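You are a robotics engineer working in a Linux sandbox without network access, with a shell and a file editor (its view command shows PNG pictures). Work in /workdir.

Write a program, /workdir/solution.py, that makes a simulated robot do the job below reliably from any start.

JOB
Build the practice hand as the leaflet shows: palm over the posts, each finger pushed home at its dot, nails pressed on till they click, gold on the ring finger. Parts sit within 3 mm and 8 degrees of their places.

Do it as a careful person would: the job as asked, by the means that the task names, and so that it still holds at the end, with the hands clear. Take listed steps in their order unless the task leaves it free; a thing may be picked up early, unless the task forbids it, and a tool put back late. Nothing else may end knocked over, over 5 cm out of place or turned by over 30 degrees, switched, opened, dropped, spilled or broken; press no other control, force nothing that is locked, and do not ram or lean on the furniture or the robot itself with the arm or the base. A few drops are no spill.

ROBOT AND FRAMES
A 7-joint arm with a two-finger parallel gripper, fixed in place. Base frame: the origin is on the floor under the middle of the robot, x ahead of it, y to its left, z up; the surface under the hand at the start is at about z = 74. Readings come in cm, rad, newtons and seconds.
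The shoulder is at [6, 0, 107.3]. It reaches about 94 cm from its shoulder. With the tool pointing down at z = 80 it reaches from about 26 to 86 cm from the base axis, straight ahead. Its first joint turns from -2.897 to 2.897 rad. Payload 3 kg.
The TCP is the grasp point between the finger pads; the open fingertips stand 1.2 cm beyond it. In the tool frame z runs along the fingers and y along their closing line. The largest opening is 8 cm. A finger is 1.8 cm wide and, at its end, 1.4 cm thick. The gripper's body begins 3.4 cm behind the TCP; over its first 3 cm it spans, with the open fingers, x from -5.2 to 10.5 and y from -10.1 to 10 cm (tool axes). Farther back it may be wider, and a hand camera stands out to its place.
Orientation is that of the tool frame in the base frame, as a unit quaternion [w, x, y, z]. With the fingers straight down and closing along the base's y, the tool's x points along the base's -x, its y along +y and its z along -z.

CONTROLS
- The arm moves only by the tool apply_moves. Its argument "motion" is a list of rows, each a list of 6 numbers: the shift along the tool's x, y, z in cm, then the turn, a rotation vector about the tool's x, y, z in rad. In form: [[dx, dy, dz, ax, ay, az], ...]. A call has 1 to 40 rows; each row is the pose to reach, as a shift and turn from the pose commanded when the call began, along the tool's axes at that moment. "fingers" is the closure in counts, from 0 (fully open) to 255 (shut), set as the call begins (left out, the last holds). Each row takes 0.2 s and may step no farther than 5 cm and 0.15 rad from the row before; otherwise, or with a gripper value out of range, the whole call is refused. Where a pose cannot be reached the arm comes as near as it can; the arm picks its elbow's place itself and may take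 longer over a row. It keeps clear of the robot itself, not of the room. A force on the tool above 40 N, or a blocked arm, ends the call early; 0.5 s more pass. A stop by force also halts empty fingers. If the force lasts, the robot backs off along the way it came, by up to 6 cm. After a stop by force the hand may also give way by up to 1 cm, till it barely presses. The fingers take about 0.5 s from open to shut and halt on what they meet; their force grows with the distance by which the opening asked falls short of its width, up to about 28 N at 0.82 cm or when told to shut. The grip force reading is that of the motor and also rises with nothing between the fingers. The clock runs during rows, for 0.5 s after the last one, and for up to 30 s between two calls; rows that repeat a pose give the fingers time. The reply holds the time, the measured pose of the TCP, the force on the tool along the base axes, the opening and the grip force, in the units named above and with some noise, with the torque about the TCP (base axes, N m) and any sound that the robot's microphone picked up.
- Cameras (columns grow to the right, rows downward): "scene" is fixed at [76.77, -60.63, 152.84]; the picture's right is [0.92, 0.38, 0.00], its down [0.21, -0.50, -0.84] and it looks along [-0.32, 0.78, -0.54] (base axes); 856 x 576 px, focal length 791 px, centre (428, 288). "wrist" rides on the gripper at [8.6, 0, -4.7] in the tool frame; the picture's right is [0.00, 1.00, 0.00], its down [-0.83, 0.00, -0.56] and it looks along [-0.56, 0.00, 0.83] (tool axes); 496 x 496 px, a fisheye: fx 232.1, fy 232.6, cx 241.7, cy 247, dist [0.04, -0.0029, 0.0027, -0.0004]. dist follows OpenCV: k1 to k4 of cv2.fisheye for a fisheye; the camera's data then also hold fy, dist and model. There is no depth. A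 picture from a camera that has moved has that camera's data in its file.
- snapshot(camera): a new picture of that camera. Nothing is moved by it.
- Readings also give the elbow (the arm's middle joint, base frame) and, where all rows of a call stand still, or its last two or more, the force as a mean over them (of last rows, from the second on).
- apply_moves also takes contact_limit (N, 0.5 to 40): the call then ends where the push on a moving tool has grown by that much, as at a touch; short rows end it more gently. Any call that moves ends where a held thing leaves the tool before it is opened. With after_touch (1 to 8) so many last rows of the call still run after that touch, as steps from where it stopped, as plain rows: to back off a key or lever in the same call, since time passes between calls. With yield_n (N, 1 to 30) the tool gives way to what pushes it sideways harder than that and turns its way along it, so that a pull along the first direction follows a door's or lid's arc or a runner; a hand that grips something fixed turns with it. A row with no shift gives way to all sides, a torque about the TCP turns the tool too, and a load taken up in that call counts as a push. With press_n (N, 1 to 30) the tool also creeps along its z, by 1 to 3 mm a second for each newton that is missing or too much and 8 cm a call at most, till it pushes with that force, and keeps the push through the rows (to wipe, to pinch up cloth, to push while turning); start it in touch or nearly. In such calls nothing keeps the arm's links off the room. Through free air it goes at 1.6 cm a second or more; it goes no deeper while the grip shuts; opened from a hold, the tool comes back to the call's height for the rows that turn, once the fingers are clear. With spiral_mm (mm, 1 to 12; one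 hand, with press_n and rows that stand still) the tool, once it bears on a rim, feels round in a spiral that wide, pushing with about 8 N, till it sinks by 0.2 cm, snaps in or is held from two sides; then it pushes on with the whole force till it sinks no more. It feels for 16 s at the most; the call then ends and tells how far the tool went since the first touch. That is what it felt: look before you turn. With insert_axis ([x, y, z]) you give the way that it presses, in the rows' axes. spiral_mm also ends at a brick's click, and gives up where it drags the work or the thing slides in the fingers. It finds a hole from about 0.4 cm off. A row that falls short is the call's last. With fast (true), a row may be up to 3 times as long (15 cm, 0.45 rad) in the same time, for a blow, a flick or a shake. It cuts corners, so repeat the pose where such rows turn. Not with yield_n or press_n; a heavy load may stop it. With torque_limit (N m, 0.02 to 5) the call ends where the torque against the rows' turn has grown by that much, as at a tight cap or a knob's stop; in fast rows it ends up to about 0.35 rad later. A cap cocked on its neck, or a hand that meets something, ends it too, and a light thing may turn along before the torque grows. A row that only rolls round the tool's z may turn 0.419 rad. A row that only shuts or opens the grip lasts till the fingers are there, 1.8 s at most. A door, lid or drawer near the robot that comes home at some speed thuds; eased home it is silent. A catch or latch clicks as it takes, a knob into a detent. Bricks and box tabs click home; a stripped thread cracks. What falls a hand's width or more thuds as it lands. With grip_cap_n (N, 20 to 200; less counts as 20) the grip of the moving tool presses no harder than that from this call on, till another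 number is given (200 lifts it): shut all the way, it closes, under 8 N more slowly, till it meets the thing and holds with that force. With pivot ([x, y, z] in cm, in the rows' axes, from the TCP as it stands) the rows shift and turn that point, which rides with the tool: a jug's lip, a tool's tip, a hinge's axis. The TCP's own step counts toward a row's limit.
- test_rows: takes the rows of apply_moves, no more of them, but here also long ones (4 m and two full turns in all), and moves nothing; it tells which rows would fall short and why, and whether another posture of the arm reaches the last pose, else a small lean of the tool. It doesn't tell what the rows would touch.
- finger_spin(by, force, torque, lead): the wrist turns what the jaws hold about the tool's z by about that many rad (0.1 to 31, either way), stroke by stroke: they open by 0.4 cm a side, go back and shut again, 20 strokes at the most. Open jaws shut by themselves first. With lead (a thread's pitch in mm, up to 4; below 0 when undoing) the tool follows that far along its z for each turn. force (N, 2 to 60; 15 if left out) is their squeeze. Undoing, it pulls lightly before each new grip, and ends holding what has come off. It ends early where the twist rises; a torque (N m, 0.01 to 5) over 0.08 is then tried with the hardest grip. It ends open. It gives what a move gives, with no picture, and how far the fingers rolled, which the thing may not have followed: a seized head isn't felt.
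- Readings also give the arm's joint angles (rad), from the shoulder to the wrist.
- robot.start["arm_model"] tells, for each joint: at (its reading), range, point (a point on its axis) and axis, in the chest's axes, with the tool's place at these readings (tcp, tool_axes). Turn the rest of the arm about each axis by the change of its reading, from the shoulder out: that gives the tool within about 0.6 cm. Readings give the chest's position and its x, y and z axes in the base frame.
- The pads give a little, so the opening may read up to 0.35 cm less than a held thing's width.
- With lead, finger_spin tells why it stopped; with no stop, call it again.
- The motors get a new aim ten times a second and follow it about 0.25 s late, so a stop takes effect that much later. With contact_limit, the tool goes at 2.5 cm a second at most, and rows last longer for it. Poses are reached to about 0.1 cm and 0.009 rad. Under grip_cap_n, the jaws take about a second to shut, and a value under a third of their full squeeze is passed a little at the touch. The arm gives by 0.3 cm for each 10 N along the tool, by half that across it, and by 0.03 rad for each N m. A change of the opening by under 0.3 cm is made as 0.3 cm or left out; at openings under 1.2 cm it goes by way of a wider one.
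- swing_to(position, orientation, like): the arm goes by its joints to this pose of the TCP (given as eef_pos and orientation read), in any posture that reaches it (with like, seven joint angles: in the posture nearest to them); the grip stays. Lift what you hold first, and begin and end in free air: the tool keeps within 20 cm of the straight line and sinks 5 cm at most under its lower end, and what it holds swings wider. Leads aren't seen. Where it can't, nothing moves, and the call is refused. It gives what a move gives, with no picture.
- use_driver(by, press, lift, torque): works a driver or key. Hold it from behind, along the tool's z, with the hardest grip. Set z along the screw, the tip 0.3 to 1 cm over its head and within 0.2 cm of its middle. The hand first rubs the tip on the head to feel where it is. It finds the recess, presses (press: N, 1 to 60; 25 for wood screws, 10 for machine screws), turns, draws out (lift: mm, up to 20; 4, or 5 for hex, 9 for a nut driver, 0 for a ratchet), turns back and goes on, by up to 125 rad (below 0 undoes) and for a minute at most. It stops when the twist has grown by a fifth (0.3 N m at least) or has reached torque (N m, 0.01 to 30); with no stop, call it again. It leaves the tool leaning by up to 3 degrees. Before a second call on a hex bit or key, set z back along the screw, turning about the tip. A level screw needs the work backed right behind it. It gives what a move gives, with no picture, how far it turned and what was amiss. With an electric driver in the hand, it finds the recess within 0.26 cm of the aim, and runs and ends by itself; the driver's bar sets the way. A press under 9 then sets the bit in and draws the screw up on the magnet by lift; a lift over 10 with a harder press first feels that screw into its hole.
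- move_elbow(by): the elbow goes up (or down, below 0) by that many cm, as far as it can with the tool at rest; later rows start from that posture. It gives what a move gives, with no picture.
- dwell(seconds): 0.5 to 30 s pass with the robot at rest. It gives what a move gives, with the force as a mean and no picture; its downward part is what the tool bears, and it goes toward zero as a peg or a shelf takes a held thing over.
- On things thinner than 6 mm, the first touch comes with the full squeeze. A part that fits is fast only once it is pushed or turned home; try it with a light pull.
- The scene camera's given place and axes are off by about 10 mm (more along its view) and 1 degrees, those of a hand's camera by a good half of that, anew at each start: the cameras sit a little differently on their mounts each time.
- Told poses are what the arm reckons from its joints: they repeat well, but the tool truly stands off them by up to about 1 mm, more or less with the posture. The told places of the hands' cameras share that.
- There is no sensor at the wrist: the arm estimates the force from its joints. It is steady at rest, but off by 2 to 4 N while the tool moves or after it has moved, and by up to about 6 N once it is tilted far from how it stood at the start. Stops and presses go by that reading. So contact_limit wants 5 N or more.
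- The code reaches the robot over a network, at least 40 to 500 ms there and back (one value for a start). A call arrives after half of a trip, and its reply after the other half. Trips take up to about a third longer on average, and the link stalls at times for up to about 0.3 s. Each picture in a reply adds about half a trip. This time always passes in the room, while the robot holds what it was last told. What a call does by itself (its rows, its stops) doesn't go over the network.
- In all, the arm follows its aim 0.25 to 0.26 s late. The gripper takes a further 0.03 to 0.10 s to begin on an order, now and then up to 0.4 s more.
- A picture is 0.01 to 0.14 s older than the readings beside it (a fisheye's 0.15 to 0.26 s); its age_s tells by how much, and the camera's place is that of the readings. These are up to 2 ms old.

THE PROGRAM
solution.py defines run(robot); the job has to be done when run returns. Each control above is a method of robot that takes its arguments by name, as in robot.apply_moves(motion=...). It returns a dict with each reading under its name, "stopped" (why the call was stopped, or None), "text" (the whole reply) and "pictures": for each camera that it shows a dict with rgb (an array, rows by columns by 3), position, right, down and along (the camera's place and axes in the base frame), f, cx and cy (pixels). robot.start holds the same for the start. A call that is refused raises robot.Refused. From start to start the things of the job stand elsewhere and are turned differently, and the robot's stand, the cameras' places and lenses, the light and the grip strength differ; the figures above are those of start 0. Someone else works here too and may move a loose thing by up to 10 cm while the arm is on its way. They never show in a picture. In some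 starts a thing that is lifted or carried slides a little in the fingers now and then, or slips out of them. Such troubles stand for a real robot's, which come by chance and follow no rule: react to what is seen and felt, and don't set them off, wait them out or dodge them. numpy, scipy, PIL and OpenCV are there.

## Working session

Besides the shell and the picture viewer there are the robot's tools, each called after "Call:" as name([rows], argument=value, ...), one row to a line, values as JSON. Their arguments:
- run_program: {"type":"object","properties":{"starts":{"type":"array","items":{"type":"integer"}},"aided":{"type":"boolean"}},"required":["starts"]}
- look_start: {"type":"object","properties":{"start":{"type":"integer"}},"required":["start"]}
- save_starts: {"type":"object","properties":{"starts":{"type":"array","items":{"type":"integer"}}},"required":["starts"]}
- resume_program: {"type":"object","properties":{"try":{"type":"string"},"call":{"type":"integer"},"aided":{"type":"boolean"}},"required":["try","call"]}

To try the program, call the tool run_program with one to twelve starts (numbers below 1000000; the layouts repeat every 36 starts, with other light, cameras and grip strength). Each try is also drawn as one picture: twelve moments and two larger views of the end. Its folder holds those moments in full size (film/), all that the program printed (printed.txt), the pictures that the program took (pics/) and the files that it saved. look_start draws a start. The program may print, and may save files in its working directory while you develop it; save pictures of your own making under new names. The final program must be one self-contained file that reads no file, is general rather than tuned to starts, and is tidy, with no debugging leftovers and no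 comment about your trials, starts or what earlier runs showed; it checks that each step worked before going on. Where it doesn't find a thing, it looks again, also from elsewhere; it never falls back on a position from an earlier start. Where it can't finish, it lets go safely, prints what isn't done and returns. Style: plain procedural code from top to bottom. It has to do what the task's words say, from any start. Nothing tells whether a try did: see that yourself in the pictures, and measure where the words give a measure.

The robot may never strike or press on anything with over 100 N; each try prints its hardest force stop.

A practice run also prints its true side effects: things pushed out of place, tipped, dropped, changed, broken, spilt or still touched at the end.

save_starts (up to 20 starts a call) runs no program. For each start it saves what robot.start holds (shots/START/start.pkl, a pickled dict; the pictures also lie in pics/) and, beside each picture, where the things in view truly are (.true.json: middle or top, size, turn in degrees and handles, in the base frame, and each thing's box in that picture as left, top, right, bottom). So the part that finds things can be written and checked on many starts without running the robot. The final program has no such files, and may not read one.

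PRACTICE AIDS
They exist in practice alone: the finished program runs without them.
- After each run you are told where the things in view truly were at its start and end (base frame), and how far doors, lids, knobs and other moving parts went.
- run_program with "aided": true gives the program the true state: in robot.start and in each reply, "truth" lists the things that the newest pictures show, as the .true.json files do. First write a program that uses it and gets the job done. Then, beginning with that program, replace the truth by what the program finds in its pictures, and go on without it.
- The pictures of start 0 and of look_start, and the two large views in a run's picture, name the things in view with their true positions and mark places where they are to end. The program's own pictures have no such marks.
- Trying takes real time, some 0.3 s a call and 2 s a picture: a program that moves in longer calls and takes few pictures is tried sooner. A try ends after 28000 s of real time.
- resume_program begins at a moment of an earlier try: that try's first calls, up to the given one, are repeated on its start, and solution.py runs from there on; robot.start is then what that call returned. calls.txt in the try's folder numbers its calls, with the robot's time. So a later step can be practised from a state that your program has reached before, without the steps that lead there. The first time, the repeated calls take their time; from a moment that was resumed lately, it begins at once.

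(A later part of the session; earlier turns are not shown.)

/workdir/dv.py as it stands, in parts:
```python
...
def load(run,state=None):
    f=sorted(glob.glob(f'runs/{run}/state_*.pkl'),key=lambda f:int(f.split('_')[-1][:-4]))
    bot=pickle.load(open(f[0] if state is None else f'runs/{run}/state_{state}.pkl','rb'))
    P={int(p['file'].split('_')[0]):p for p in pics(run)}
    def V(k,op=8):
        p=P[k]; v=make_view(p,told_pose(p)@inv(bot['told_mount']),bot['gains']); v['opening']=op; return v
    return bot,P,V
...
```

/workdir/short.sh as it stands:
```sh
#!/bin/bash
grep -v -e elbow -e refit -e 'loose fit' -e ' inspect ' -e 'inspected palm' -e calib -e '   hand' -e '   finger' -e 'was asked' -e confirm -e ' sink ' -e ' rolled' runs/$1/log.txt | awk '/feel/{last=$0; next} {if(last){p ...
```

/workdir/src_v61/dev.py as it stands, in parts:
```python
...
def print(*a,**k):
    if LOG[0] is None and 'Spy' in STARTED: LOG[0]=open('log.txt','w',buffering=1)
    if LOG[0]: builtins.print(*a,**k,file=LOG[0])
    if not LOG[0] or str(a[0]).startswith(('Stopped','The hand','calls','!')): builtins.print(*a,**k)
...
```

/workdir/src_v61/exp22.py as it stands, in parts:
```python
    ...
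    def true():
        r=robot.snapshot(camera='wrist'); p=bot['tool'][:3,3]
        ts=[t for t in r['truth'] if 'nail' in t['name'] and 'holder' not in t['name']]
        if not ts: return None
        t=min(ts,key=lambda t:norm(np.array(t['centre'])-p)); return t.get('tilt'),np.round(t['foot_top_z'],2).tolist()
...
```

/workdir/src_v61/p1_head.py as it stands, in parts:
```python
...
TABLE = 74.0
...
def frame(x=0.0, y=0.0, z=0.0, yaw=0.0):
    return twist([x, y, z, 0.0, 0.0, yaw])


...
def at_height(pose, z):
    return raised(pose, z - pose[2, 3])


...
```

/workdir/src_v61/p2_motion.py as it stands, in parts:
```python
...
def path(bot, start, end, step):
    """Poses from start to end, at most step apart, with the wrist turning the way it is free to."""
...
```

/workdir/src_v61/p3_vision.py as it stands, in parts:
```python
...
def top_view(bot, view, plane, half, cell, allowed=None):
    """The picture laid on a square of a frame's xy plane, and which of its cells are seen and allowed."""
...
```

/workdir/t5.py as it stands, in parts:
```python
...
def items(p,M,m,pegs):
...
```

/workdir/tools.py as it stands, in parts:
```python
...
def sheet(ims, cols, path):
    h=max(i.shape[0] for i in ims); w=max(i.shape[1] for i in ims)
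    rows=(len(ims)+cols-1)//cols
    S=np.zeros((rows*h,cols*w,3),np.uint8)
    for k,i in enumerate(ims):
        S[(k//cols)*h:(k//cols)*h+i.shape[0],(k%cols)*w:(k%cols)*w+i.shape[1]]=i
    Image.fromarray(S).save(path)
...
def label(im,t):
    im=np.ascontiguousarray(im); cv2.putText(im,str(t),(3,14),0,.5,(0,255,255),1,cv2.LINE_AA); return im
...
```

Call:
run_program(starts=[132,133,134,135,136,137,138,139,140,141,142,143])

```text
start 132: the program ran to its end; ended at 1055 s after 595 calls; force stops 0; side effects: none; picture: runs/062_start132/film.png
truly, at the start (base frame, cm): practice stand middle [42.1, 41.6, 76.2], turned -44.0 degrees; practice palm middle [59.1, 23.0, 75.9], turned -49.0 degrees; practice ring finger middle [14.8, 66.8, 75.4], turned -54.0 degrees; practice thumb middle [17.3, 63.0, 75.4], turned -61.0 degrees; practice middle finger middle [19.6, 59.5, 75.4], turned -57.0 degrees; practice little finger middle [21.9, 56.0, 75.4], turned -52.0 degrees; practice index finger middle [24.4, 52.2, 75.4], turned -59.0 degrees; practice nail middle [59.8, 10.4, 76.0], turned -49.0 degrees; practice nail middle [62.5, 12.8, 76.0], turned -49.0 degrees; practice nail middle [65.2, 15.1, 76.0], turned -49.0 degrees; practice nail middle [68.0, 17.5, 76.0], turned -49.0 degrees; practice nail middle [70.7, 19.9, 76.0], turned -49.0 degrees; finger board middle [19.6, 59.5, 74.3], turned -57.0 degrees
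truly, at the end (base frame, cm): practice stand middle [42.1, 41.6, 76.2], turned -44.0 degrees; practice palm middle [44.6, 44.0, 76.7], turned -43.0 degrees; practice ring finger middle [35.7, 38.9, 76.1], turned -51.0 degrees; practice thumb middle [46.9, 37.2, 76.1], turned 16.0 degrees; practice middle finger middle [37.6, 36.2, 76.1], turned -37.0 degrees; practice little finger middle [35.1, 42.3, 76.1], turned -66.0 degrees; practice index finger middle [40.8, 35.1, 76.1], turned -20.0 degrees; practice nail middle [47.6, 35.0, 76.6], turned 13.0 degrees; practice nail middle [39.7, 32.1, 76.6], turned -21.0 degrees; practice nail middle [35.4, 33.1, 76.6], turned -38.0 degrees; practice nail middle [33.0, 36.7, 76.6], turned -51.0 degrees; practice nail middle [32.6, 41.2, 76.6], turned -69.0 degrees; practice hand leaflet middle [57.3, 63.0, 87.3], turned -46.0 degrees; finger board middle [19.6, 59.5, 74.3], turned -57.0 degrees; palm board middle [61.0, 20.8, 75.0], turned -49.0 degrees
The hand is built.
calls 595 pics 147 sim 1055.0 real 1235

start 133: the program ran to its end; ended at 1015 s after 597 calls; force stops 0; side effects: none; picture: runs/062_start133/film.png
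truly, at the start (base frame, cm): practice stand middle [54.7, 45.2, 76.2], turned -52.0 degrees; practice palm middle [75.8, 29.0, 75.9], turned -38.0 degrees; practice ring finger middle [30.5, 74.4, 75.4], turned -25.0 degrees; practice thumb middle [34.5, 72.2, 75.4], turned -32.0 degrees; practice middle finger middle [38.2, 70.2, 75.4], turned -28.0 degrees; practice little finger middle [41.8, 68.3, 75.4], turned -23.0 degrees; practice index finger middle [45.8, 65.2, 75.4], turned -4.0 degrees; practice nail middle [78.9, 16.8, 76.0], turned -38.0 degrees; practice nail middle [81.1, 19.6, 76.0], turned -38.0 degrees; practice nail middle [83.4, 22.5, 76.0], turned -38.0 degrees; practice nail middle [85.6, 25.3, 76.0], turned -38.0 degrees; practice nail middle [87.8, 28.2, 76.0], turned -38.0 degrees; finger board middle [38.2, 70.2, 74.3], turned -28.0 degrees
truly, at the end (base frame, cm): practice stand middle [54.8, 45.2, 76.2], turned -52.0 degrees; practice palm middle [57.4, 47.4, 76.7], turned -53.0 degrees; practice ring finger middle [47.8, 43.9, 76.1], turned -61.0 degrees; practice thumb middle [58.5, 40.3, 76.1], turned 5.0 degrees; practice middle finger middle [49.2, 40.9, 76.1], turned -46.0 degrees; practice little finger middle [47.6, 47.4, 76.1], turned -76.0 degrees; practice index finger middle [52.1, 39.4, 76.1], turned -31.0 degrees; practice nail middle [58.7, 38.0, 76.6], turned 3.0 degrees; practice nail middle [50.4, 36.6, 76.6], turned -33.0 degrees; practice nail middle [46.4, 38.2, 76.6], turned -48.0 degrees; practice nail middle [44.7, 42.3, 76.6], turned -64.0 degrees; practice nail middle [45.0, 46.8, 76.6], turned -79.0 degrees; practice hand leaflet middle [76.8, 64.7, 87.3], turned -39.0 degrees; finger board middle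 [38.2, 70.2, 74.3], turned -28.0 degrees; palm board middle [77.9, 27.5, 75.0], turned -38.0 degrees
The hand is built.
calls 597 pics 144 sim 1014.8 real 1216

start 134: the program ran to its end; ended at 1131 s after 553 calls; force stops 0; side effects: none; picture: runs/062_start134/film.png
truly, at the start (base frame, cm): practice stand middle [47.9, 39.4, 76.2], turned -40.0 degrees; practice palm middle [67.6, 26.7, 75.9], turned 149.0 degrees; practice ring finger middle [19.4, 68.6, 75.4], turned -60.0 degrees; practice thumb middle [21.4, 64.5, 75.4], turned -67.0 degrees; practice middle finger middle [23.3, 60.8, 75.4], turned -63.0 degrees; practice little finger middle [25.2, 57.1, 75.4], turned -58.0 degrees; practice index finger middle [30.1, 50.9, 75.3], turned -80.0 degrees; practice nail middle [68.9, 13.3, 76.0], turned -47.0 degrees; practice nail middle [71.5, 15.7, 76.0], turned -47.0 degrees; practice nail middle [74.2, 18.2, 76.0], turned -47.0 degrees; practice nail middle [76.8, 20.6, 76.0], turned -47.0 degrees; practice nail middle [79.5, 23.1, 76.0], turned -47.0 degrees; finger board middle [23.3, 60.8, 74.3], turned -63.0 degrees
truly, at the end (base frame, cm): practice stand middle [47.9, 39.5, 76.2], turned -40.0 degrees; practice palm middle [50.2, 42.0, 76.7], turned -40.0 degrees; practice ring finger middle [41.6, 36.4, 76.1], turned -48.0 degrees; practice thumb middle [52.9, 35.4, 76.1], turned 20.0 degrees; practice middle finger middle [43.7, 33.8, 76.1], turned -32.0 degrees; practice little finger middle [40.8, 39.7, 76.1], turned -63.0 degrees; practice index finger middle [46.9, 32.9, 76.1], turned -17.0 degrees; practice nail middle [53.7, 33.1, 76.6], turned 18.0 degrees; practice nail middle [46.0, 29.9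, 76.6], turned -19.0 degrees; practice nail middle [41.7, 30.6, 76.6], turned -34.0 degrees; practice nail middle [39.0, 34.1, 76.6], turned -50.0 degrees; practice nail middle [38.5, 38.5, 76.6], turned -66.0 degrees; practice hand leaflet middle [68.0, 59.4, 87.3], turned -40.0 degrees; palm board middle [69.6, 23.9, 75.0], turned -47.0 degrees; finger board middle [23.3, 60.8, 74.3], turned -63.0 degrees
The hand is built.
calls 553 pics 138 sim 1131.0 real 1291

start 135: the program ran to its end; ended at 963 s after 536 calls; force stops 1, the hardest at 40 N; side effects: none; picture: runs/062_start135/film.png
truly, at the start (base frame, cm): practice stand middle [54.5, 5.0, 76.2], turned -90.0 degrees; practice palm middle [62.9, -25.5, 75.9], turned 87.0 degrees; practice ring finger middle [57.8, 41.3, 75.4], turned -74.0 degrees; practice thumb middle [58.8, 36.9, 75.4], turned -81.0 degrees; practice middle finger middle [59.8, 32.8, 75.4], turned -77.0 degrees; practice little finger middle [60.7, 28.8, 75.4], turned -72.0 degrees; practice index finger middle [61.7, 24.3, 75.4], turned -79.0 degrees; practice nail middle [50.4, -34.5, 76.0], turned -89.0 degrees; practice nail middle [54.0, -34.4, 76.0], turned -89.0 degrees; practice nail middle [57.6, -34.3, 76.0], turned -89.0 degrees; practice nail middle [61.2, -34.2, 76.0], turned -89.0 degrees; practice nail middle [64.8, -34.2, 76.0], turned -89.0 degrees; finger board middle [59.7, 32.8, 74.3], turned -77.0 degrees
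truly, at the end (base frame, cm): practice stand middle [51.7, -1.1, 76.2], turned -87.0 degrees; practice palm middle [55.1, -1.1, 76.7], turned -87.0 degrees; practice ring finger middle [45.2, 1.3, 76.1], turned -94.0 degrees; practice thumb middle [52.1, -7.6, 76.1], turned -28.0 degrees; practice middle finger middle [44.7, -1.9, 76.1], turned -80.0 degrees; practice little finger middle [47.0, 4.2, 76.1], turned -111.0 degrees; practice index finger middle [46.2, -4.8, 76.1], turned -65.0 degrees; practice nail middle [51.0, -9.7, 76.6], turned -28.0 degrees; practice nail middle [43.3, -6.2, 76.6], turned -65.0 degrees; practice nail middle [40.9, -2.6, 76.6], turned -80.0 degrees; practice nail middle [41.7, 1.6, 76.6], turned -94.0 degrees; practice nail middle [44.5, 5.2, 76.6], turned -111.0 degrees; palm board middle [58.0, -27.1, 75.0], turned -89.0 degrees; practice hand leaflet middle [82.9, 13.3, 87.3], turned -93.0 degrees; finger board middle [59.7, 32.8, 74.3], turned -77.0 degrees
The hand is built.
calls 536 pics 137 sim 963.0 real 1144

start 136: the program ran to its end; ended at 1034 s after 539 calls; force stops 0; side effects: none; picture: runs/062_start136/film.png
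truly, at the start (base frame, cm): practice stand middle [44.3, 43.3, 76.2], turned -43.0 degrees; practice palm middle [59.0, 24.4, 75.9], turned 125.0 degrees; practice ring finger middle [18.6, 71.4, 75.4], turned -42.0 degrees; practice thumb middle [21.9, 68.1, 75.4], turned -49.0 degrees; practice middle finger middle [24.9, 65.2, 75.4], turned -45.0 degrees; practice little finger middle [27.8, 62.3, 75.4], turned -40.0 degrees; practice index finger middle [31.1, 59.1, 75.4], turned -47.0 degrees; practice nail middle [61.5, 11.2, 76.0], turned -50.0 degrees; practice nail middle [64.2, 13.5, 76.0], turned -50.0 degrees; practice nail middle [67.0, 15.8, 76.0], turned -50.0 degrees; practice nail middle [69.8, 18.1, 76.0], turned -50.0 degrees; practice nail middle [72.5, 20.5, 76.0], turned -50.0 degrees; palm board middle [62.8, 21.7, 75.0], turned -50.0 degrees
truly, at the end (base frame, cm): practice stand middle [44.4, 43.3, 76.2], turned -43.0 degrees; practice palm middle [46.8, 45.8, 76.7], turned -43.0 degrees; practice ring finger middle [37.9, 40.6, 76.1], turned -51.0 degrees; practice thumb middle [49.1, 39.0, 76.1], turned 15.0 degrees; practice middle finger middle [39.9, 37.9, 76.1], turned -36.0 degrees; practice little finger middle [37.3, 43.9, 76.1], turned -66.0 degrees; practice index finger middle [43.1, 36.9, 76.1], turned -20.0 degrees; practice nail middle [49.7, 36.7, 76.6], turned 15.0 degrees; practice nail middle [41.9, 33.9, 76.6], turned -21.0 degrees; practice nail middle [37.6, 34.8, 76.6], turned -36.0 degrees; practice nail middle [35.2, 38.4, 76.6], turned -52.0 degrees; practice nail middle [34.8, 42.8, 76.6], turned -67.0 degrees; practice hand leaflet middle [61.9, 64.5, 87.3], turned -43.0 degrees; finger board middle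 [24.9, 65.2, 74.3], turned -45.0 degrees; palm board middle [62.8, 21.7, 75.0], turned -50.0 degrees
The hand is built.
calls 539 pics 132 sim 1034.2 real 1196

start 137: the program ran to its end; ended at 1205 s after 597 calls; force stops 0; side effects: none; picture: runs/062_start137/film.png
truly, at the start (base frame, cm): practice stand middle [58.0, 48.9, 76.2], turned -38.0 degrees; practice palm middle [76.2, 31.9, 75.9], turned -49.0 degrees; practice ring finger middle [30.1, 75.4, 75.4], turned -54.0 degrees; practice thumb middle [32.6, 71.5, 75.4], turned -61.0 degrees; practice middle finger middle [34.9, 68.0, 75.4], turned -57.0 degrees; practice little finger middle [37.1, 64.5, 75.4], turned -52.0 degrees; practice index finger middle [39.6, 60.7, 75.4], turned -59.0 degrees; practice nail middle [76.9, 19.3, 76.0], turned -49.0 degrees; practice nail middle [79.6, 21.7, 76.0], turned -49.0 degrees; practice nail middle [82.3, 24.0, 76.0], turned -49.0 degrees; practice nail middle [85.0, 26.4, 76.0], turned -49.0 degrees; practice nail middle [87.8, 28.8, 76.0], turned -49.0 degrees; finger board middle [34.8, 68.0, 74.3], turned -57.0 degrees
truly, at the end (base frame, cm): practice stand middle [58.0, 49.0, 76.2], turned -38.0 degrees; practice palm middle [60.2, 51.6, 76.7], turned -38.0 degrees; practice ring finger middle [51.9, 45.7, 76.1], turned -45.0 degrees; practice thumb middle [63.2, 45.0, 76.1], turned 20.0 degrees; practice middle finger middle [54.0, 43.0, 76.1], turned -31.0 degrees; practice little finger middle [50.8, 48.8, 76.1], turned -60.0 degrees; practice index finger middle [57.3, 42.4, 76.1], turned -15.0 degrees; practice nail middle [64.0, 42.7, 76.6], turned 17.0 degrees; practice nail middle [56.4, 39.3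, 76.6], turned -14.0 degrees; practice nail middle [52.0, 39.7, 76.6], turned -31.0 degrees; practice nail middle [49.4, 43.2, 76.6], turned -47.0 degrees; practice nail middle [48.5, 47.5, 76.6], turned -60.0 degrees; practice hand leaflet middle [80.5, 66.6, 87.3], turned -47.0 degrees; finger board middle [34.8, 68.0, 74.3], turned -57.0 degrees; palm board middle [78.0, 29.8, 75.0], turned -49.0 degrees
The hand is built.
calls 597 pics 144 sim 1205.3 real 1353

start 138: the program ran to its end; ended at 1351 s after 635 calls; force stops 0; side effects: none; picture: runs/062_start138/film.png
truly, at the start (base frame, cm): practice stand middle [59.0, 14.4, 76.2], turned -87.0 degrees; practice palm middle [64.1, -14.3, 75.9], turned -88.0 degrees; practice ring finger middle [58.4, 51.4, 75.4], turned -96.0 degrees; practice thumb middle [57.7, 46.9, 75.4], turned -103.0 degrees; practice middle finger middle [57.0, 42.7, 75.4], turned -99.0 degrees; practice little finger middle [56.4, 38.7, 75.4], turned -94.0 degrees; practice index finger middle [55.7, 34.2, 75.4], turned -101.0 degrees; practice nail middle [56.7, -24.5, 76.0], turned -88.0 degrees; practice nail middle [60.3, -24.4, 76.0], turned -88.0 degrees; practice nail middle [63.9, -24.2, 76.0], turned -88.0 degrees; practice nail middle [67.5, -24.1, 76.0], turned -88.0 degrees; practice nail middle [71.1, -24.0, 76.0], turned -88.0 degrees; palm board middle [64.2, -17.0, 75.0], turned -88.0 degrees
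truly, at the end (base frame, cm): practice stand middle [59.1, 14.4, 76.2], turned -87.0 degrees; practice palm middle [62.5, 14.5, 76.7], turned -87.0 degrees; practice ring finger middle [52.5, 16.9, 76.1], turned -94.0 degrees; practice thumb middle [59.5, 8.0, 76.1], turned -28.0 degrees; practice middle finger middle [52.0, 13.6, 76.1], turned -79.0 degrees; practice little finger middle [54.3, 19.8, 76.1], turned -110.0 degrees; practice index finger middle [53.7, 10.7, 76.1], turned -64.0 degrees; practice nail middle [58.3, 5.9, 76.6], turned -29.0 degrees; practice nail middle [50.8, 9.3, 76.6], turned -67.0 degrees; practice nail middle [48.3, 12.9, 76.6], turned -80.0 degrees; practice nail middle [49.1, 17.2, 76.6], turned -97.0 degrees; practice nail middle [51.8, 20.7, 76.6], turned -113.0 degrees; finger board middle [57.0, 42.7, 74.3], turned -99.0 degrees; practice hand leaflet middle [89.8, 12.7, 87.3], turned -90.0 degrees; palm board middle [64.2, -17.0, 75.0], turned -88.0 degrees
The hand is built.
calls 635 pics 141 sim 1351.2 real 1630

start 139: the program ran to its end; ended at 1062 s after 538 calls; force stops 0; side effects: none; picture: runs/062_start139/film.png
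truly, at the start (base frame, cm): practice stand middle [35.5, 48.0, 76.2], turned -49.0 degrees; practice palm middle [57.6, 33.9, 75.9], turned -42.0 degrees; practice ring finger middle [13.0, 79.2, 75.4], turned -52.0 degrees; practice thumb middle [15.7, 75.4, 75.4], turned -59.0 degrees; practice middle finger middle [18.1, 72.0, 75.4], turned -55.0 degrees; practice little finger middle [20.4, 68.7, 75.4], turned -50.0 degrees; practice index finger middle [23.1, 64.9, 75.4], turned -57.0 degrees; practice nail middle [59.8, 21.5, 76.0], turned -42.0 degrees; practice nail middle [62.2, 24.2, 76.0], turned -42.0 degrees; practice nail middle [64.6, 26.9, 76.0], turned -42.0 degrees; practice nail middle [67.0, 29.5, 76.0], turned -42.0 degrees; practice nail middle [69.4, 32.2, 76.0], turned -42.0 degrees; finger board middle [18.0, 72.0, 74.3], turned -55.0 degrees
truly, at the end (base frame, cm): practice stand middle [35.6, 48.1, 76.2], turned -49.0 degrees; practice palm middle [38.2, 50.3, 76.7], turned -48.0 degrees; practice ring finger middle [29.0, 45.9, 76.1], turned -56.0 degrees; practice thumb middle [40.0, 43.3, 76.1], turned 11.0 degrees; practice middle finger middle [30.8, 42.9, 76.1], turned -39.0 degrees; practice little finger middle [28.6, 49.2, 76.1], turned -70.0 degrees; practice index finger middle [33.8, 41.7, 76.1], turned -25.0 degrees; practice nail middle [40.4, 41.0, 76.6], turned 8.0 degrees; practice nail middle [32.4, 38.8, 76.6], turned -26.0 degrees; practice nail middle [28.4, 40.0, 76.6], turned -42.0 degrees; practice nail middle [26.1, 43.9, 76.6], turned -55.0 degrees; practice nail middle [26.0, 48.3, 76.6], turned -71.0 degrees; practice hand leaflet middle [58.1, 67.9, 87.3], turned -50.0 degrees; finger board middle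 [18.0, 72.0, 74.3], turned -55.0 degrees; palm board middle [59.6, 32.1, 75.0], turned -42.0 degrees
The hand is built.
calls 538 pics 132 sim 1061.7 real 1244

start 140: the program ran to its end; ended at 1186 s after 636 calls; force stops 0; side effects: none; picture: runs/062_start140/film.png
truly, at the start (base frame, cm): practice stand middle [43.6, 35.7, 76.2], turned -36.0 degrees; practice palm middle [63.0, 17.3, 75.9], turned -39.0 degrees; practice ring finger middle [17.7, 62.9, 75.4], turned -52.0 degrees; practice thumb middle [20.3, 59.1, 75.4], turned -59.0 degrees; practice middle finger middle [22.7, 55.7, 75.4], turned -55.0 degrees; practice little finger middle [25.1, 52.4, 75.4], turned -50.0 degrees; practice index finger middle [31.3, 50.1, 75.4], turned -14.0 degrees; practice nail middle [65.9, 5.0, 76.0], turned -39.0 degrees; practice nail middle [68.2, 7.9, 76.0], turned -39.0 degrees; practice nail middle [70.4, 10.7, 76.0], turned -39.0 degrees; practice nail middle [72.7, 13.5, 76.0], turned -39.0 degrees; practice nail middle [75.0, 16.3, 76.0], turned -39.0 degrees; practice hand leaflet middle [64.8, 56.4, 87.3], turned -43.0 degrees; finger board middle [22.7, 55.7, 74.3], turned -55.0 degrees; palm board middle [65.2, 15.6, 75.0], turned -39.0 degrees
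truly, at the end (base frame, cm): practice stand middle [43.7, 35.8, 76.2], turned -36.0 degrees; practice palm middle [45.8, 38.5, 76.7], turned -36.0 degrees; practice ring finger middle [37.6, 32.3, 76.1], turned -43.0 degrees; practice thumb middle [49.0, 32.1, 76.1], turned 24.0 degrees; practice middle finger middle [39.8, 29.7, 76.1], turned -29.0 degrees; practice little finger middle [36.6, 35.5, 76.1], turned -58.0 degrees; practice index finger middle [43.2, 29.2, 76.1], turned -13.0 degrees; practice nail middle [49.9, 29.9, 76.6], turned 22.0 degrees; practice nail middle [42.4, 26.1, 76.6], turned -14.0 degrees; practice nail middle [38.0, 26.4, 76.6], turned -29.0 degrees; practice nail middle [35.2, 29.7, 76.6], turned -46.0 degrees; practice nail middle [34.3, 34.1, 76.6], turned -60.0 degrees; practice hand leaflet middle [64.8, 56.4, 87.3], turned -43.0 degrees; finger board middle [22.7, 55.7, 74.3], turned -55.0 degrees; palm board middle [65.1, 15.6, 75.0], turned -39.0 degrees
The hand is built.
calls 636 pics 152 sim 1186.3 real 1368

start 141: the program ran to its end; ended at 1250 s after 708 calls; force stops 0; side effects: none; picture: runs/062_start141/film.png
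truly, at the start (base frame, cm): practice stand middle [70.6, 13.5, 76.2], turned -89.0 degrees; practice palm middle [75.9, -11.8, 75.9], turned -89.0 degrees; practice ring finger middle [73.6, 51.5, 75.4], turned -100.0 degrees; practice thumb middle [72.5, 47.1, 75.4], turned -107.0 degrees; practice middle finger middle [71.6, 43.0, 75.4], turned -103.0 degrees; practice little finger middle [70.7, 39.0, 75.4], turned -98.0 degrees; practice index finger middle [71.4, 32.1, 75.4], turned 0.0 degrees; practice nail middle [68.4, -21.9, 76.0], turned -89.0 degrees; practice nail middle [72.0, -21.8, 76.0], turned -89.0 degrees; practice nail middle [75.6, -21.8, 76.0], turned -89.0 degrees; practice nail middle [79.2, -21.7, 76.0], turned -89.0 degrees; practice nail middle [82.8, -21.6, 76.0], turned -89.0 degrees; palm board middle [75.9, -14.5, 75.0], turned -89.0 degrees
truly, at the end (base frame, cm): practice stand middle [64.5, 13.4, 76.2], turned -89.0 degrees; practice palm middle [67.9, 13.4, 76.7], turned -88.0 degrees; practice ring finger middle [58.0, 16.1, 76.1], turned -95.0 degrees; practice thumb middle [64.8, 7.0, 76.1], turned -28.0 degrees; practice middle finger middle [57.5, 12.8, 76.1], turned -81.0 degrees; practice little finger middle [59.9, 18.9, 76.1], turned -112.0 degrees; practice index finger middle [59.0, 9.8, 76.1], turned -66.0 degrees; practice nail middle [63.6, 4.9, 76.6], turned -29.0 degrees; practice nail middle [56.0, 8.5, 76.6], turned -66.0 degrees; practice nail middle [53.7, 12.2, 76.6], turned -81.0 degrees; practice nail middle [54.5, 16.4, 76.6], turned -96.0 degrees; practice nail middle [57.5, 19.9, 76.6], turned -114.0 degrees; finger board middle [71.7, 43.1, 74.3], turned -103.0 degrees; practice hand leaflet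 middle [100.3, 11.6, 87.3], turned -85.0 degrees; palm board middle [75.9, -14.4, 75.0], turned -89.0 degrees
The hand is built.
calls 708 pics 179 sim 1249.5 real 1437

start 142: the program ran to its end; ended at 1296 s after 640 calls; force stops 0; side effects: none; picture: runs/062_start142/film.png
truly, at the start (base frame, cm): practice stand middle [35.6, 49.2, 76.2], turned -49.0 degrees; practice palm middle [54.3, 35.0, 75.9], turned 118.0 degrees; practice ring finger middle [10.8, 78.1, 75.4], turned -32.0 degrees; practice thumb middle [14.5, 75.4, 75.4], turned -39.0 degrees; practice middle finger middle [17.9, 73.0, 75.4], turned -35.0 degrees; practice little finger middle [21.2, 70.6, 75.4], turned -30.0 degrees; practice index finger middle [27.8, 70.3, 75.4], turned 156.0 degrees; practice nail middle [53.6, 20.1, 76.0], turned -51.0 degrees; practice nail middle [56.4, 22.4, 76.0], turned -51.0 degrees; practice nail middle [59.2, 24.6, 76.0], turned -51.0 degrees; practice nail middle [62.0, 26.8, 76.0], turned -51.0 degrees; practice nail middle [64.8, 29.1, 76.0], turned -51.0 degrees
truly, at the end (base frame, cm): practice stand middle [35.7, 49.2, 76.2], turned -49.0 degrees; practice palm middle [38.3, 51.5, 76.7], turned -48.0 degrees; practice ring finger middle [29.0, 47.0, 76.1], turned -55.0 degrees; practice thumb middle [40.0, 44.5, 76.1], turned 11.0 degrees; practice middle finger middle [30.7, 44.2, 76.1], turned -40.0 degrees; practice little finger middle [28.6, 50.5, 76.1], turned -71.0 degrees; practice index finger middle [33.8, 43.0, 76.1], turned -25.0 degrees; practice nail middle [40.5, 42.2, 76.6], turned 10.0 degrees; practice nail middle [32.4, 40.1, 76.6], turned -26.0 degrees; practice nail middle [28.3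, 41.3, 76.6], turned -41.0 degrees; practice nail middle [26.2, 45.0, 76.6], turned -56.0 degrees; practice nail middle [26.1, 49.6, 76.6], turned -71.0 degrees; practice hand leaflet middle [56.6, 70.3, 87.3], turned -50.0 degrees; finger board middle [17.9, 73.0, 74.3], turned -35.0 degrees; palm board middle [55.1, 30.6, 75.0], turned -52.0 degrees
The hand is built.
calls 640 pics 159 sim 1295.5 real 1435

start 143: the program ran to its end; ended at 1382 s after 792 calls; force stops 0; side effects: none; picture: runs/062_start143/film.png
truly, at the start (base frame, cm): practice stand middle [42.5, 56.0, 76.2], turned -45.0 degrees; practice palm middle [59.4, 35.4, 75.9], turned -19.0 degrees; practice ring finger middle [15.1, 81.2, 75.4], turned -59.0 degrees; practice thumb middle [17.3, 77.1, 75.4], turned -66.0 degrees; practice middle finger middle [19.3, 73.5, 75.4], turned -62.0 degrees; practice little finger middle [21.2, 69.8, 75.4], turned -57.0 degrees; practice index finger middle [23.4, 65.8, 75.4], turned -64.0 degrees; practice nail middle [66.2, 24.9, 76.0], turned -19.0 degrees; practice nail middle [67.3, 28.2, 76.0], turned -19.0 degrees; practice nail middle [68.5, 31.6, 76.0], turned -19.0 degrees; practice nail middle [69.7, 35.0, 76.0], turned -19.0 degrees; practice nail middle [70.9, 38.4, 76.0], turned -19.0 degrees
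truly, at the end (base frame, cm): practice stand middle [42.5, 56.0, 76.2], turned -45.0 degrees; practice palm middle [45.1, 58.4, 76.7], turned -44.0 degrees; practice ring finger middle [36.0, 53.5, 76.1], turned -53.0 degrees; practice thumb middle [47.2, 51.6, 76.1], turned 15.0 degrees; practice middle finger middle [38.0, 50.7, 76.1], turned -37.0 degrees; practice little finger middle [35.5, 56.9, 76.1], turned -69.0 degrees; practice index finger middle [41.1, 49.6, 76.1], turned -22.0 degrees; practice nail middle [47.8, 49.3, 76.6], turned 14.0 degrees; practice nail middle [39.9, 46.7, 76.6], turned -22.0 degrees; practice nail middle [35.6, 47.7, 76.6], turned -38.0 degrees; practice nail middle [33.3, 51.4, 76.6], turned -52.0 degrees; practice nail middle [61.7, 56.1, 74.4], turned 60.0 degrees; practice hand leaflet middle [61.0, 73.8, 87.3], turned -46.0 degrees; palm board middle [61.9, 34.5, 75.0], turned -19.0 degrees
Stopped because the red nail 4 cannot be reached. Not done: the nail of the little finger, the last check of the thumb finger, the last check of the index finger, the last check of the middle finger, the last check of the ring finger, the last check of the little finger.
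calls 792 pics 256 sim 1381.5 real 1470
```

```bash
cd /workdir; for s in 135 141; do echo == $s; grep -E "^stand|^posts|limit at|Trying|thud" runs/062_start$s/log.txt | cut -c1-150; done; for s in 132 133 134 136 137 138 139 140 142; do echo == $s; grep -E "Trying|UPSET|thud" runs/062_start$s/log.txt | cut -c1-120; done; ./short.sh 062_start143 "nail of the little" 130 | head -40
```

```text
== 135
stand 0.69 (53.71 4.58 75.30 | -0.3) 
stand 0.69 (53.64 4.52 75.30 | 1.1) 
posts 0.0 0.12 (61.45 6.01 75.30 | 0.4) 
stand 0.85 (51.50 -0.99 75.30 | 2.6) 
stand 0.87 (51.59 -1.07 75.30 | 2.1) 
posts 0.43 0.73 (59.66 0.50 75.30 | 3.1) 
      #99 {'contact_limit': 5} [41.89, -6.77, 76.7] F [0.9, -0.1, 2.9] w 1.48 row 5: passed its limit at 40 N (the rea 
== 141
stand 0.8 (69.29 12.85 75.30 | 0.5) 
stand 0.81 (69.41 12.64 75.30 | 0.4) 
posts 0.0 0.15 (77.70 13.75 75.30 | 3.6) 
stand 0.85 (64.08 13.33 75.30 | 0.1) 
stand 0.88 (64.17 13.48 75.30 | 0.2) 
posts 0.42 0.74 (72.52 14.81 75.30 | 1.8) 
Trying again: the arm did not get where it was sent (stopped in row 10: the held thing left the tool; the commanded pose is now the measured one)
Trying again: the arm did not get where it was sent (stopped in row 10: the held thing left the tool; the commanded pose is now the measured one)
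== 132
== 133
== 134
== 136
== 137
== 138
== 139
== 140
Trying again: the arm did not get where it was sent (stopped in row 17: the held thing left the tool; the commanded pose
   inspected red nail 3 UPSET (62.75 12.82 74.92 | -35.5) 
   inspected red nail 3 UPSET (64.41 11.80 74.93 | -25.2) 
== 142
Trying again: the arm did not get where it was sent (stopped in row 15: the held thing left the tool; the commanded pose
   inspected middle UPSET (29.79 52.91 75.30 | 50.0) 
   inspected middle UPSET (38.35 39.77 75.30 | 41.7) 
   inspected middle UPSET (40.23 37.62 75.30 | 37.3) 
   inspected middle UPSET (38.42 39.86 75.30 | 42.4) 
   inspected middle UPSET (40.34 37.70 75.30 | 38.4) 
   inspected middle UPSET (38.39 39.79 75.30 | 41.6) 
===== the nail of the little finger 485 839.6
   pin shows -0.0
   inspected red nail 4  (71.08 38.97 76.10 | 70.3) 
   plan red nail 4 cost 0.0 own 0.0 turn 0 slide 0.0 (-0.20 0.00 1.03 | -0.0) [True]
   gripped red nail 4 1.21 (-0.07 0.01 -0.02 | -0.4 lean -0.1 -0.1)
      #500 {} [55.81, 46.28, 80.08] F [0.3, 0.9, -0.3] w 0.0 row 9: the held thing left the tool; the 
Trying again: the arm did not get where it was sent (stopped in row 9: the held thing left the tool; the commanded pose is now the
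   search red nail 4 0.69 (61.71 55.12 75.70 | -22.4)
   pin shows 0.63
   inspected red nail 4 UPSET (62.17 55.77 74.27 | -30.3) 
Trying again: the red nail 4 cannot be reached
   pin shows 0.49
   inspected red nail 4 UPSET (62.19 55.80 74.22 | -31.6) 
Trying again: the red nail 4 cannot be reached
   pin shows 0.48
   inspected red nail 4 UPSET (62.18 55.78 74.24 | -32.7) 
Trying again: the red nail 4 cannot be reached
   pin shows 0.43
   inspected red nail 4 UPSET (62.19 55.79 74.19 | -32.0) 
Trying again: the red nail 4 cannot be reached
   pin shows 0.44
   inspected red nail 4 UPSET (62.18 55.79 74.22 | -32.8) 
Trying again: the red nail 4 cannot be reached
   pin shows 0.41
   inspected red nail 4 UPSET (62.21 55.81 74.18 | -32.3) 
Trying again: the red nail 4 cannot be reached
   pin shows 0.48
   inspected red nail 4 UPSET (62.21 55.77 74.23 | -29.9) 
Trying again: the red nail 4 cannot be reached
   pin shows 0.49
   inspected red nail 4 UPSET (62.21 55.77 74.23 | -30.2) 
Trying again: the red nail 4 cannot be reached
   pin shows 0.42
   inspected red nail 4 UPSET (62.21 55.77 74.23 | -29.8) 
Trying again: the red nail 4 cannot be reached
   pin shows 0.43
   inspected red nail 4 UPSET (62.20 55.81 74.17 | -31.8) 
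Trying again: the red nail 4 cannot be reached
   pin shows 0.46
   inspected red nail 4 UPSET (62.16 55.77 74.24 | -31.2) 
```

```bash
cd /workdir && ls runs/062_start143/film | tail -4; python3 - <<'E'
import sys; sys.path.insert(0,'.')
from dv import *
from PIL import Image
fs=sorted(glob.glob('runs/062_start143/pics/*.png'),key=lambda f:int(os.path.basename(f).split('_')[0]))
a=np.array(Image.open(fs[-1]).convert('RGB'))
g=sorted(glob.glob('runs/062_start143/film/*'))[-1]
b=Image.open(g).convert('RGB'); b=np.array(b.resize((int(b.width*496/b.height),496)))
Image.fromarray(np.hstack([a,b])).save('tmp/a.png')
E
```

```text
08_851s.png
09_999s.png
10_1235s.png
11_1382s.png
```

View /workdir/tmp/a.png

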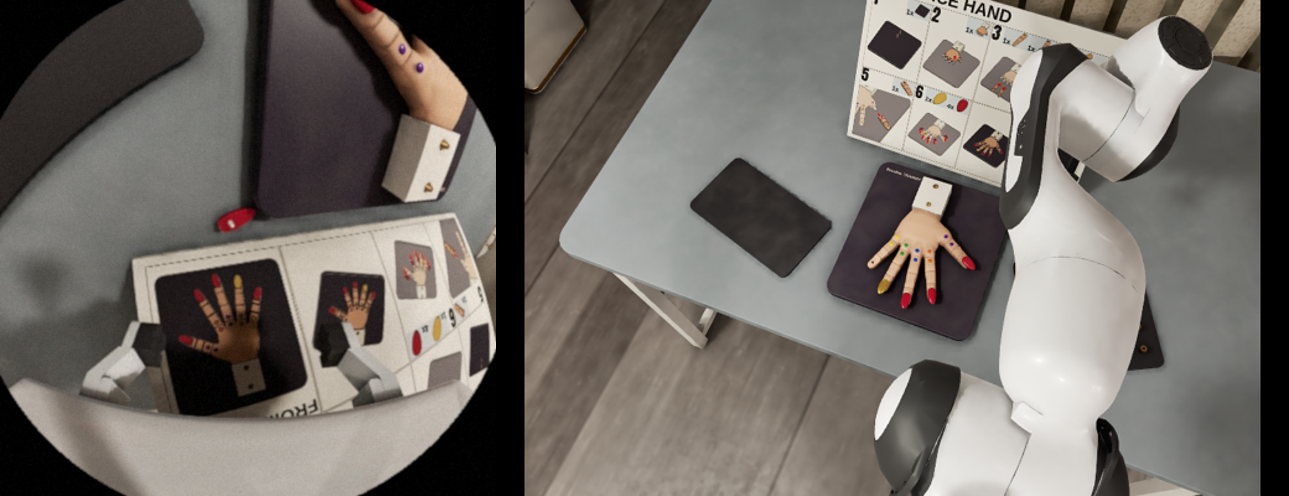

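```bash
cd /workdir && cat > tmp/sl.py <<'E'
import glob,re,numpy as np
for f in sorted(glob.glob('runs/0*/log.txt')+glob.glob('runs/0[0-2]*/printed.txt')):
    L=open(f).read().split('\n'); g=None; last={}
    for i,l in enumerate(L):
        m=re.match(r'\s+inspected (.+?) +(UPSET )?\(([-\d.]+) ([-\d.]+) ([-\d.]+) \| ([-\d.]+)',l)
        if m: last[m[1]]=np.array([float(m[k]) for k in (3,4,5,6)])
        m=re.match(r'\s+gripped (.+?) [\d.]+ \(',l)
        if m: g=m[1]
        m=re.match(r'\s+#(\d+) .*? (\[[^\]]+\]) F .* w ([\d.]+) (row \d+): the held thing left',l)
        if m and g in last:
            p=np.array(eval(m[2])); o=last[g]
            for l2 in L[i:i+60]:
                m2=re.match(r'\s+inspected (.+?) +(UPSET )?\(([-\d.]+) ([-\d.]+) ([-\d.]+) \| ([-\d.]+)',l2)
                if m2 and m2[1]==g:
                    q=np.array([float(m2[k]) for k in (3,4,5)]); d=(p-o[:3])[:2]; n=np.linalg.norm(d); d/=n; e=(q-p)[:2]; a=np.radians(o[3])
                    print(f.split('/')[1],'#'+m[1],g,m[4],'gone %.0f z %.1f'%(n,p[2]),'land along path %.1f, right of path %.1f, along own x %.1f, fall %.1f'%(e@d,e@[d[1],-d[0]],e@[np.cos(a),np.sin(a)],p[2]-q[2]),m2[2] or ''); break
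            else: print(f.split('/')[1],g,'not found again')
E
python3 tmp/sl.py
```

```text
027_start37 #132 red nail 2 row 7 gone 6 z 80.3 land along path -1.9, right of path -0.3, along own x -0.5, fall 3.7 
027_start37 #161 red nail 2 row 5 gone 4 z 80.2 land along path -2.4, right of path -0.4, along own x -0.3, fall 3.6 
027_start37 #190 red nail 2 row 6 gone 6 z 80.3 land along path -2.9, right of path -0.5, along own x -0.5, fall 3.7 
029_start24 #397 gold nail row 10 gone 18 z 80.0 land along path -5.5, right of path 2.3, along own x 3.9, fall 5.1 UPSET 
029_start36 #161 index row 9 gone 16 z 79.8 land along path -6.9, right of path -1.8, along own x 5.9, fall 4.5 
029_start36 #312 red nail 2 row 4 gone 35 z 79.6 land along path -3.0, right of path -1.9, along own x -2.2, fall 4.0 UPSET 
029_start36 #370 red nail 2 row 10 gone 12 z 80.0 land along path 1.4, right of path 0.4, along own x 1.3, fall 5.8 UPSET 
029_start36 #666 red nail 3 row 9 gone 1 z 76.7 land along path -2.4, right of path 0.1, along own x 2.4, fall 1.8 UPSET 
029_start56 #194 thumb row 16 gone 31 z 79.9 land along path -6.9, right of path -2.2, along own x 2.9, fall 4.5 
032_start36 red nail 2 not found again
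036_start38 #142 little row 11 gone 20 z 79.9 land along path -5.4, right of path -3.9, along own x 6.6, fall 5.8 
036_start39 #440 red nail 2 row 8 gone 6 z 79.6 land along path -1.0, right of path 1.2, along own x -1.1, fall 3.9 UPSET 
036_start44 #232 red nail 1 row 7 gone 9 z 80.0 land along path -1.8, right of path 3.1, along own x 2.8, fall 4.9 
036_start44 red nail 4 not found again
045_start101 #430 gold nail row 13 gone 25 z 80.4 land along path -2.8, right of path -4.7, along own x -3.4, fall 5.9 
045_start101 #518 gold nail row 7 gone 7 z 80.0 land along path 3.5, right of path -4.6, along own x 0.4, fall 5.7 UPSET 
045_start92 #42 palm row 11 gone 18 z 81.8 land along path -6.2, right of path 1.6, along own x 1.9, fall 6.4 
049_start8 #295 gold nail row 7 gone 7 z 79.6 land along path -0.4, right of path -1.0, along own x 0.6, fall 3.8 
051_start111 #302 red nail 2 row 10 gone 18 z 80.1 land along path 3.2, right of path 4.9, along own x 4.5, fall 5.8 UPSET 
051_start115 #303 red nail 1 row 20 gone 15 z 79.7 land along path -3.2, right of path -2.8, along own x 2.4, fall 5.3 UPSET 
051_start124 #170 index row 4 gone 4 z 79.8 land along path 4.5, right of path 4.5, along own x -3.9, fall 5.2 UPSET 
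051_start124 #206 index row 8 gone 27 z 78.0 land along path -0.9, right of path -1.8, along own x 2.0, fall 2.7 UPSET 
051_start127 #289 red nail 2 row 14 gone 26 z 80.3 land along path -4.6, right of path 0.3, along own x 0.8, fall 4.5 
051_start130 #398 gold nail row 14 gone 30 z 80.2 land along path -6.6, right of path 5.6, along own x 7.8, fall 4.6 UPSET 
051_start131 #66 ring row 14 gone 29 z 79.9 land along path -6.5, right of path -0.2, along own x 4.2, fall 5.3 UPSET 
051_start131 #146 ring row 3 gone 1 z 80.5 land along path -0.9, right of path 1.5, along own x 0.9, fall 6.4 
051_start131 #191 ring row 2 gone 2 z 76.9 land along path -1.8, right of path -0.1, along own x 1.8, fall 2.8 
051_start131 #273 ring row 2 gone 1 z 80.2 land along path -0.9, right of path 0.1, along own x 0.9, fall 6.1 
051_start131 #366 ring row 2 gone 2 z 76.9 land along path -1.8, right of path -0.1, along own x 1.8, fall 2.8 
057_start20 #42 palm row 4 gone 2 z 81.5 land along path -2.5, right of path 0.3, along own x 1.6, fall 6.9 
057_start20 #542 thumb row 8 gone 17 z 80.3 land along path -7.0, right of path -1.6, along own x 3.0, fall 6.0 UPSET 
061_start27 #62 palm row 8 gone 11 z 81.8 land along path -4.2, right of path 0.8, along own x 4.3, fall 6.5 
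062_start140 #363 red nail 3 row 17 gone 33 z 80.4 land along path -4.0, right of path 4.3, along own x 4.9, fall 4.6 
062_start141 #105 index row 10 gone 20 z 80.0 land along path -6.4, right of path -1.5, along own x 4.2, fall 4.7 UPSET 
062_start141 #279 little row 10 gone 16 z 79.8 land along path -5.8, right of path -2.7, along own x 5.7, fall 5.5 UPSET 
062_start142 #107 middle row 15 gone 31 z 79.7 land along path -5.7, right of path -4.4, along own x 7.1, fall 4.4 UPSET 
062_start143 #50 palm row 4 gone 1 z 81.5 land along path -1.5, right of path 0.5, along own x 0.4, fall 6.9 
062_start143 #500 red nail 4 row 9 gone 17 z 80.1 land along path -1.6, right of path 11.3, along own x 11.1, fall 5.8 UPSET 
```

```bash
cd /workdir && grep -B8 -A6 "passed its limit" runs/062_start135/log.txt | cut -c1-150; grep -h "set down" runs/062*/log.txt | awk '{print $3,$6}' | sort -k2 -n | awk '{a[$1]=a[$1]" "$2} END{for(k in a)print k,a[k]}'; grep -h -B1 "set down" runs/062*/log.txt | grep -o "F \[.*\] w" | awk -F, '{print $3}' | tr -d ']w' | sort -n | tail -5 | xargs; grep -A12 "left the tool" runs/036_start44/log.txt | grep -E "#|inspected|search" | tail -8 | cut -c1-130; grep -E "^posts" runs/036_start44/log.txt; grep "inspected red nail 4" runs/036_start44/log.txt | tail -1
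```

```text
   inspect index [0.92 0.73] (65.15 25.03 74.60 | 9.9)
   loose fit 1.0 (65.05 25.07 74.66 | 10.8 lean -0.0 0.1)
      refit 0.0 0.8 (65.05 25.07 74.66 | 10.8)
   inspected index  (65.05 25.07 74.66 | 10.8) 
   plan index cost 0.6 own 0.6 turn 0 slide 0.0 (-5.08 0.00 1.55 | -0.0) [True, False]
   confirm index 0.89 (-0.04 0.07 0.00 | 0.6)
   gripped index 1.48 (-0.01 0.01 0.04 | -0.1 lean 0.3 0.1)
      #98 {'contact_limit': 5} [42.05, -6.79, 76.81] F [2.1, -1.1, 1.1] w 1.48 row 10: changed by as much as was asked; 
      #99 {'contact_limit': 5} [41.89, -6.77, 76.7] F [0.9, -0.1, 2.9] w 1.48 row 5: passed its limit at 40 N (the rea 
   set down index (-0.09 0.09 -0.11 | 0.2 lean 0.2 0.1)
   elbow [14.  2. 30.] [ 0.1  0.2 -0.2  2.8  0.3  0.2 -0.8]
   hand 0.95 0.75 (59.63 0.45 75.29 | 3.0) 
   finger index 0.98 0.91 (-3.15 0.07 0.04 | -0.3)
===== laying out the middle finger 105 221.2
   elbow [17.  3. 27.] [ 0.1  0.3 -0.2  2.4  0.3  0.8 -0.8]
little  -0.09 -0.09 -0.07 -0.06 -0.06 -0.05 -0.03 -0.03 -0.02 -0.02 -0.00 0.04 0.22
red  (0.01
palm  -0.18 -0.11 -0.10 -0.09 -0.08 -0.05 -0.05 -0.03 -0.01 -0.01 -0.00 0.05
ring  -0.08 -0.08 -0.06 -0.05 -0.05 -0.05 -0.03 -0.03 -0.00 0.00 0.02 0.43
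middle  -0.08 -0.06 -0.04 -0.04 -0.03 -0.03 -0.03 -0.01 -0.01 0.01 0.01 0.03 0.05 0.27 0.37
thumb  -0.09 -0.08 -0.07 -0.06 -0.05 -0.05 -0.02 -0.01 0.04 0.11 0.13 0.17
index  -0.11 -0.10 -0.10 -0.09 -0.07 -0.07 -0.06 -0.06 -0.06 -0.05 -0.04 -0.04 -0.04 -0.03 -0.03 -0.01
3.9 3.9 4.2 4.3 7.3
   inspected red nail 1  (60.46 25.66 75.10 | -171.8 lean 1.6 -14.0) 
      #481 {} [53.48, 36.62, 80.07] F [0.7, 0.2, 0.6] w 0.0 row 11: the held thing left the tool; th 
   search red nail 4 0.36 (57.61 43.44 75.70 | 27.5)
   search red nail 4 0.73 (56.76 42.49 75.70 | -135.6)
   search red nail 4 0.45 (57.80 43.77 75.70 | 26.2)
   search red nail 4 0.75 (56.72 42.50 75.70 | -135.6)
   search red nail 4 0.44 (57.80 43.74 75.70 | 24.3)
   search red nail 4 0.76 (56.75 42.49 75.70 | -135.2)
posts 0.7 0.71 (45.72 52.16 75.30 | 45.6) 
   inspected red nail 4  (72.67 27.95 76.08 | 46.0) 
```

```bash
cd /workdir && python3 - <<'E'
import json,numpy as np
for s in range(36):
    T=[]
    for c in('scene','wrist'): T+=json.load(open(f'shots/{s}/pics/000_{c}.true.json'))['things']
    l=[t for t in T if 'leaflet' in t['name']]
    if l: print(s,{k:l[0][k] for k in('centre','size','yaw','foot_top_z')})
D={132:((42.1,41.6,-44),(57.3,63.0,-46)),133:((54.7,45.2,-52),(76.8,64.7,-39)),134:((47.9,39.4,-40),(68,59.4,-40)),135:((54.5,5,-90),(82.9,13.3,-93)),136:((44.3,43.3,-43),(61.9,64.5,-43)),137:((58,48.9,-38),(80.5,66.6,-47)),138:((59,14.4,-87),(89.8,12.7,-90)),139:((35.5,48,-49),(58.1,67.9,-50)),140:((43.6,35.7,-36),(64.8,56.4,-43)),141:((70.6,13.5,-89),(100.3,11.6,-85)),142:((35.6,49.2,-49),(56.6,70.3,-50)),143:((42.5,56,-45),(61,73.8,-46)),0:((35.7,43.9,-52),(53.2,67.6,-37)),3:((51.3,44.2,-45),(66.8,68.6,-50)),12:((46.3,44.5,-46),(66.5,64.7,-47)),22:((37.8,44.6,-46),(58.9,68.4,-47)),2:((76.2,-.7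,-92),(105.3,-1,-90)),11:((44.2,51.3,-45),(58.4,72.5,-46))}
for k,(s,l) in D.items():
    a=np.radians(s[2]+90); d=np.subtract(l[:2],s[:2]); print(k,'x %.1f y %.1f turn %d'%(d@[np.cos(a),np.sin(a)],d@[-np.sin(a),np.cos(a)],l[2]-s[2]))
E
cat > tmp/t7.py <<'E'
import sys; sys.path.insert(0,'.')
from dv import *
ims=[]
for s in range(132,144):
    run='062_start%d'%s; bot,P,V=load(run); ks=sorted(P)
    v=V(ks[2]); c,seen=top_view(bot,v,at_height(bot['stand'],TABLE)@frame(10,0),36,.25)
    im=np.uint8(np.clip(c*seen[...,None],0,255)).copy(); u=int((14-10+36)/.25); cv2.line(im,(u,int((36-21)*4)),(u,int((36+32)*4)),(0,255,0),1); ims.append(label(im,str(s)))
sheet(ims,4,'tmp/a.png')
E
python3 tmp/t7.py
```

```text
6 {'centre': [58.0, 63.4, 87.3], 'size': [42.0, 19.3, 26.5], 'yaw': -57.0, 'foot_top_z': [74.0, 100.5]}
11 {'centre': [58.4, 72.5, 87.3], 'size': [42.0, 19.3, 26.5], 'yaw': -46.0, 'foot_top_z': [74.0, 100.5]}
24 {'centre': [57.3, 63.0, 87.3], 'size': [42.0, 19.3, 26.5], 'yaw': -46.0, 'foot_top_z': [74.0, 100.5]}
27 {'centre': [82.9, 13.3, 87.3], 'size': [42.0, 19.3, 26.5], 'yaw': -93.0, 'foot_top_z': [74.0, 100.5]}
28 {'centre': [61.9, 64.5, 87.3], 'size': [42.0, 19.3, 26.5], 'yaw': -43.0, 'foot_top_z': [74.0, 100.5]}
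132 x 26.0 y 3.9 turn -2
133 x 29.4 y 1.8 turn 13
134 x 28.2 y -2.5 turn 0
135 x 28.4 y 8.3 turn -3
136 x 27.5 y 1.6 turn 0
137 x 27.8 y -6.8 turn -9
138 x 30.7 y -3.3 turn -3
139 x 30.1 y 0.2 turn -1
140 x 29.2 y -5.0 turn -7
141 x 29.7 y -2.4 turn 4
142 x 29.7 y 2.1 turn -1
143 x 25.7 y -0.5 turn -1
0 x 28.4 y 7.9 turn 15
3 x 28.2 y 6.3 turn -5
12 x 28.6 y 0.5 turn -1
22 x 31.7 y 2.5 turn -1
2 x 29.1 y 0.7 turn 2
11 x 25.0 y 4.9 turn -1
```

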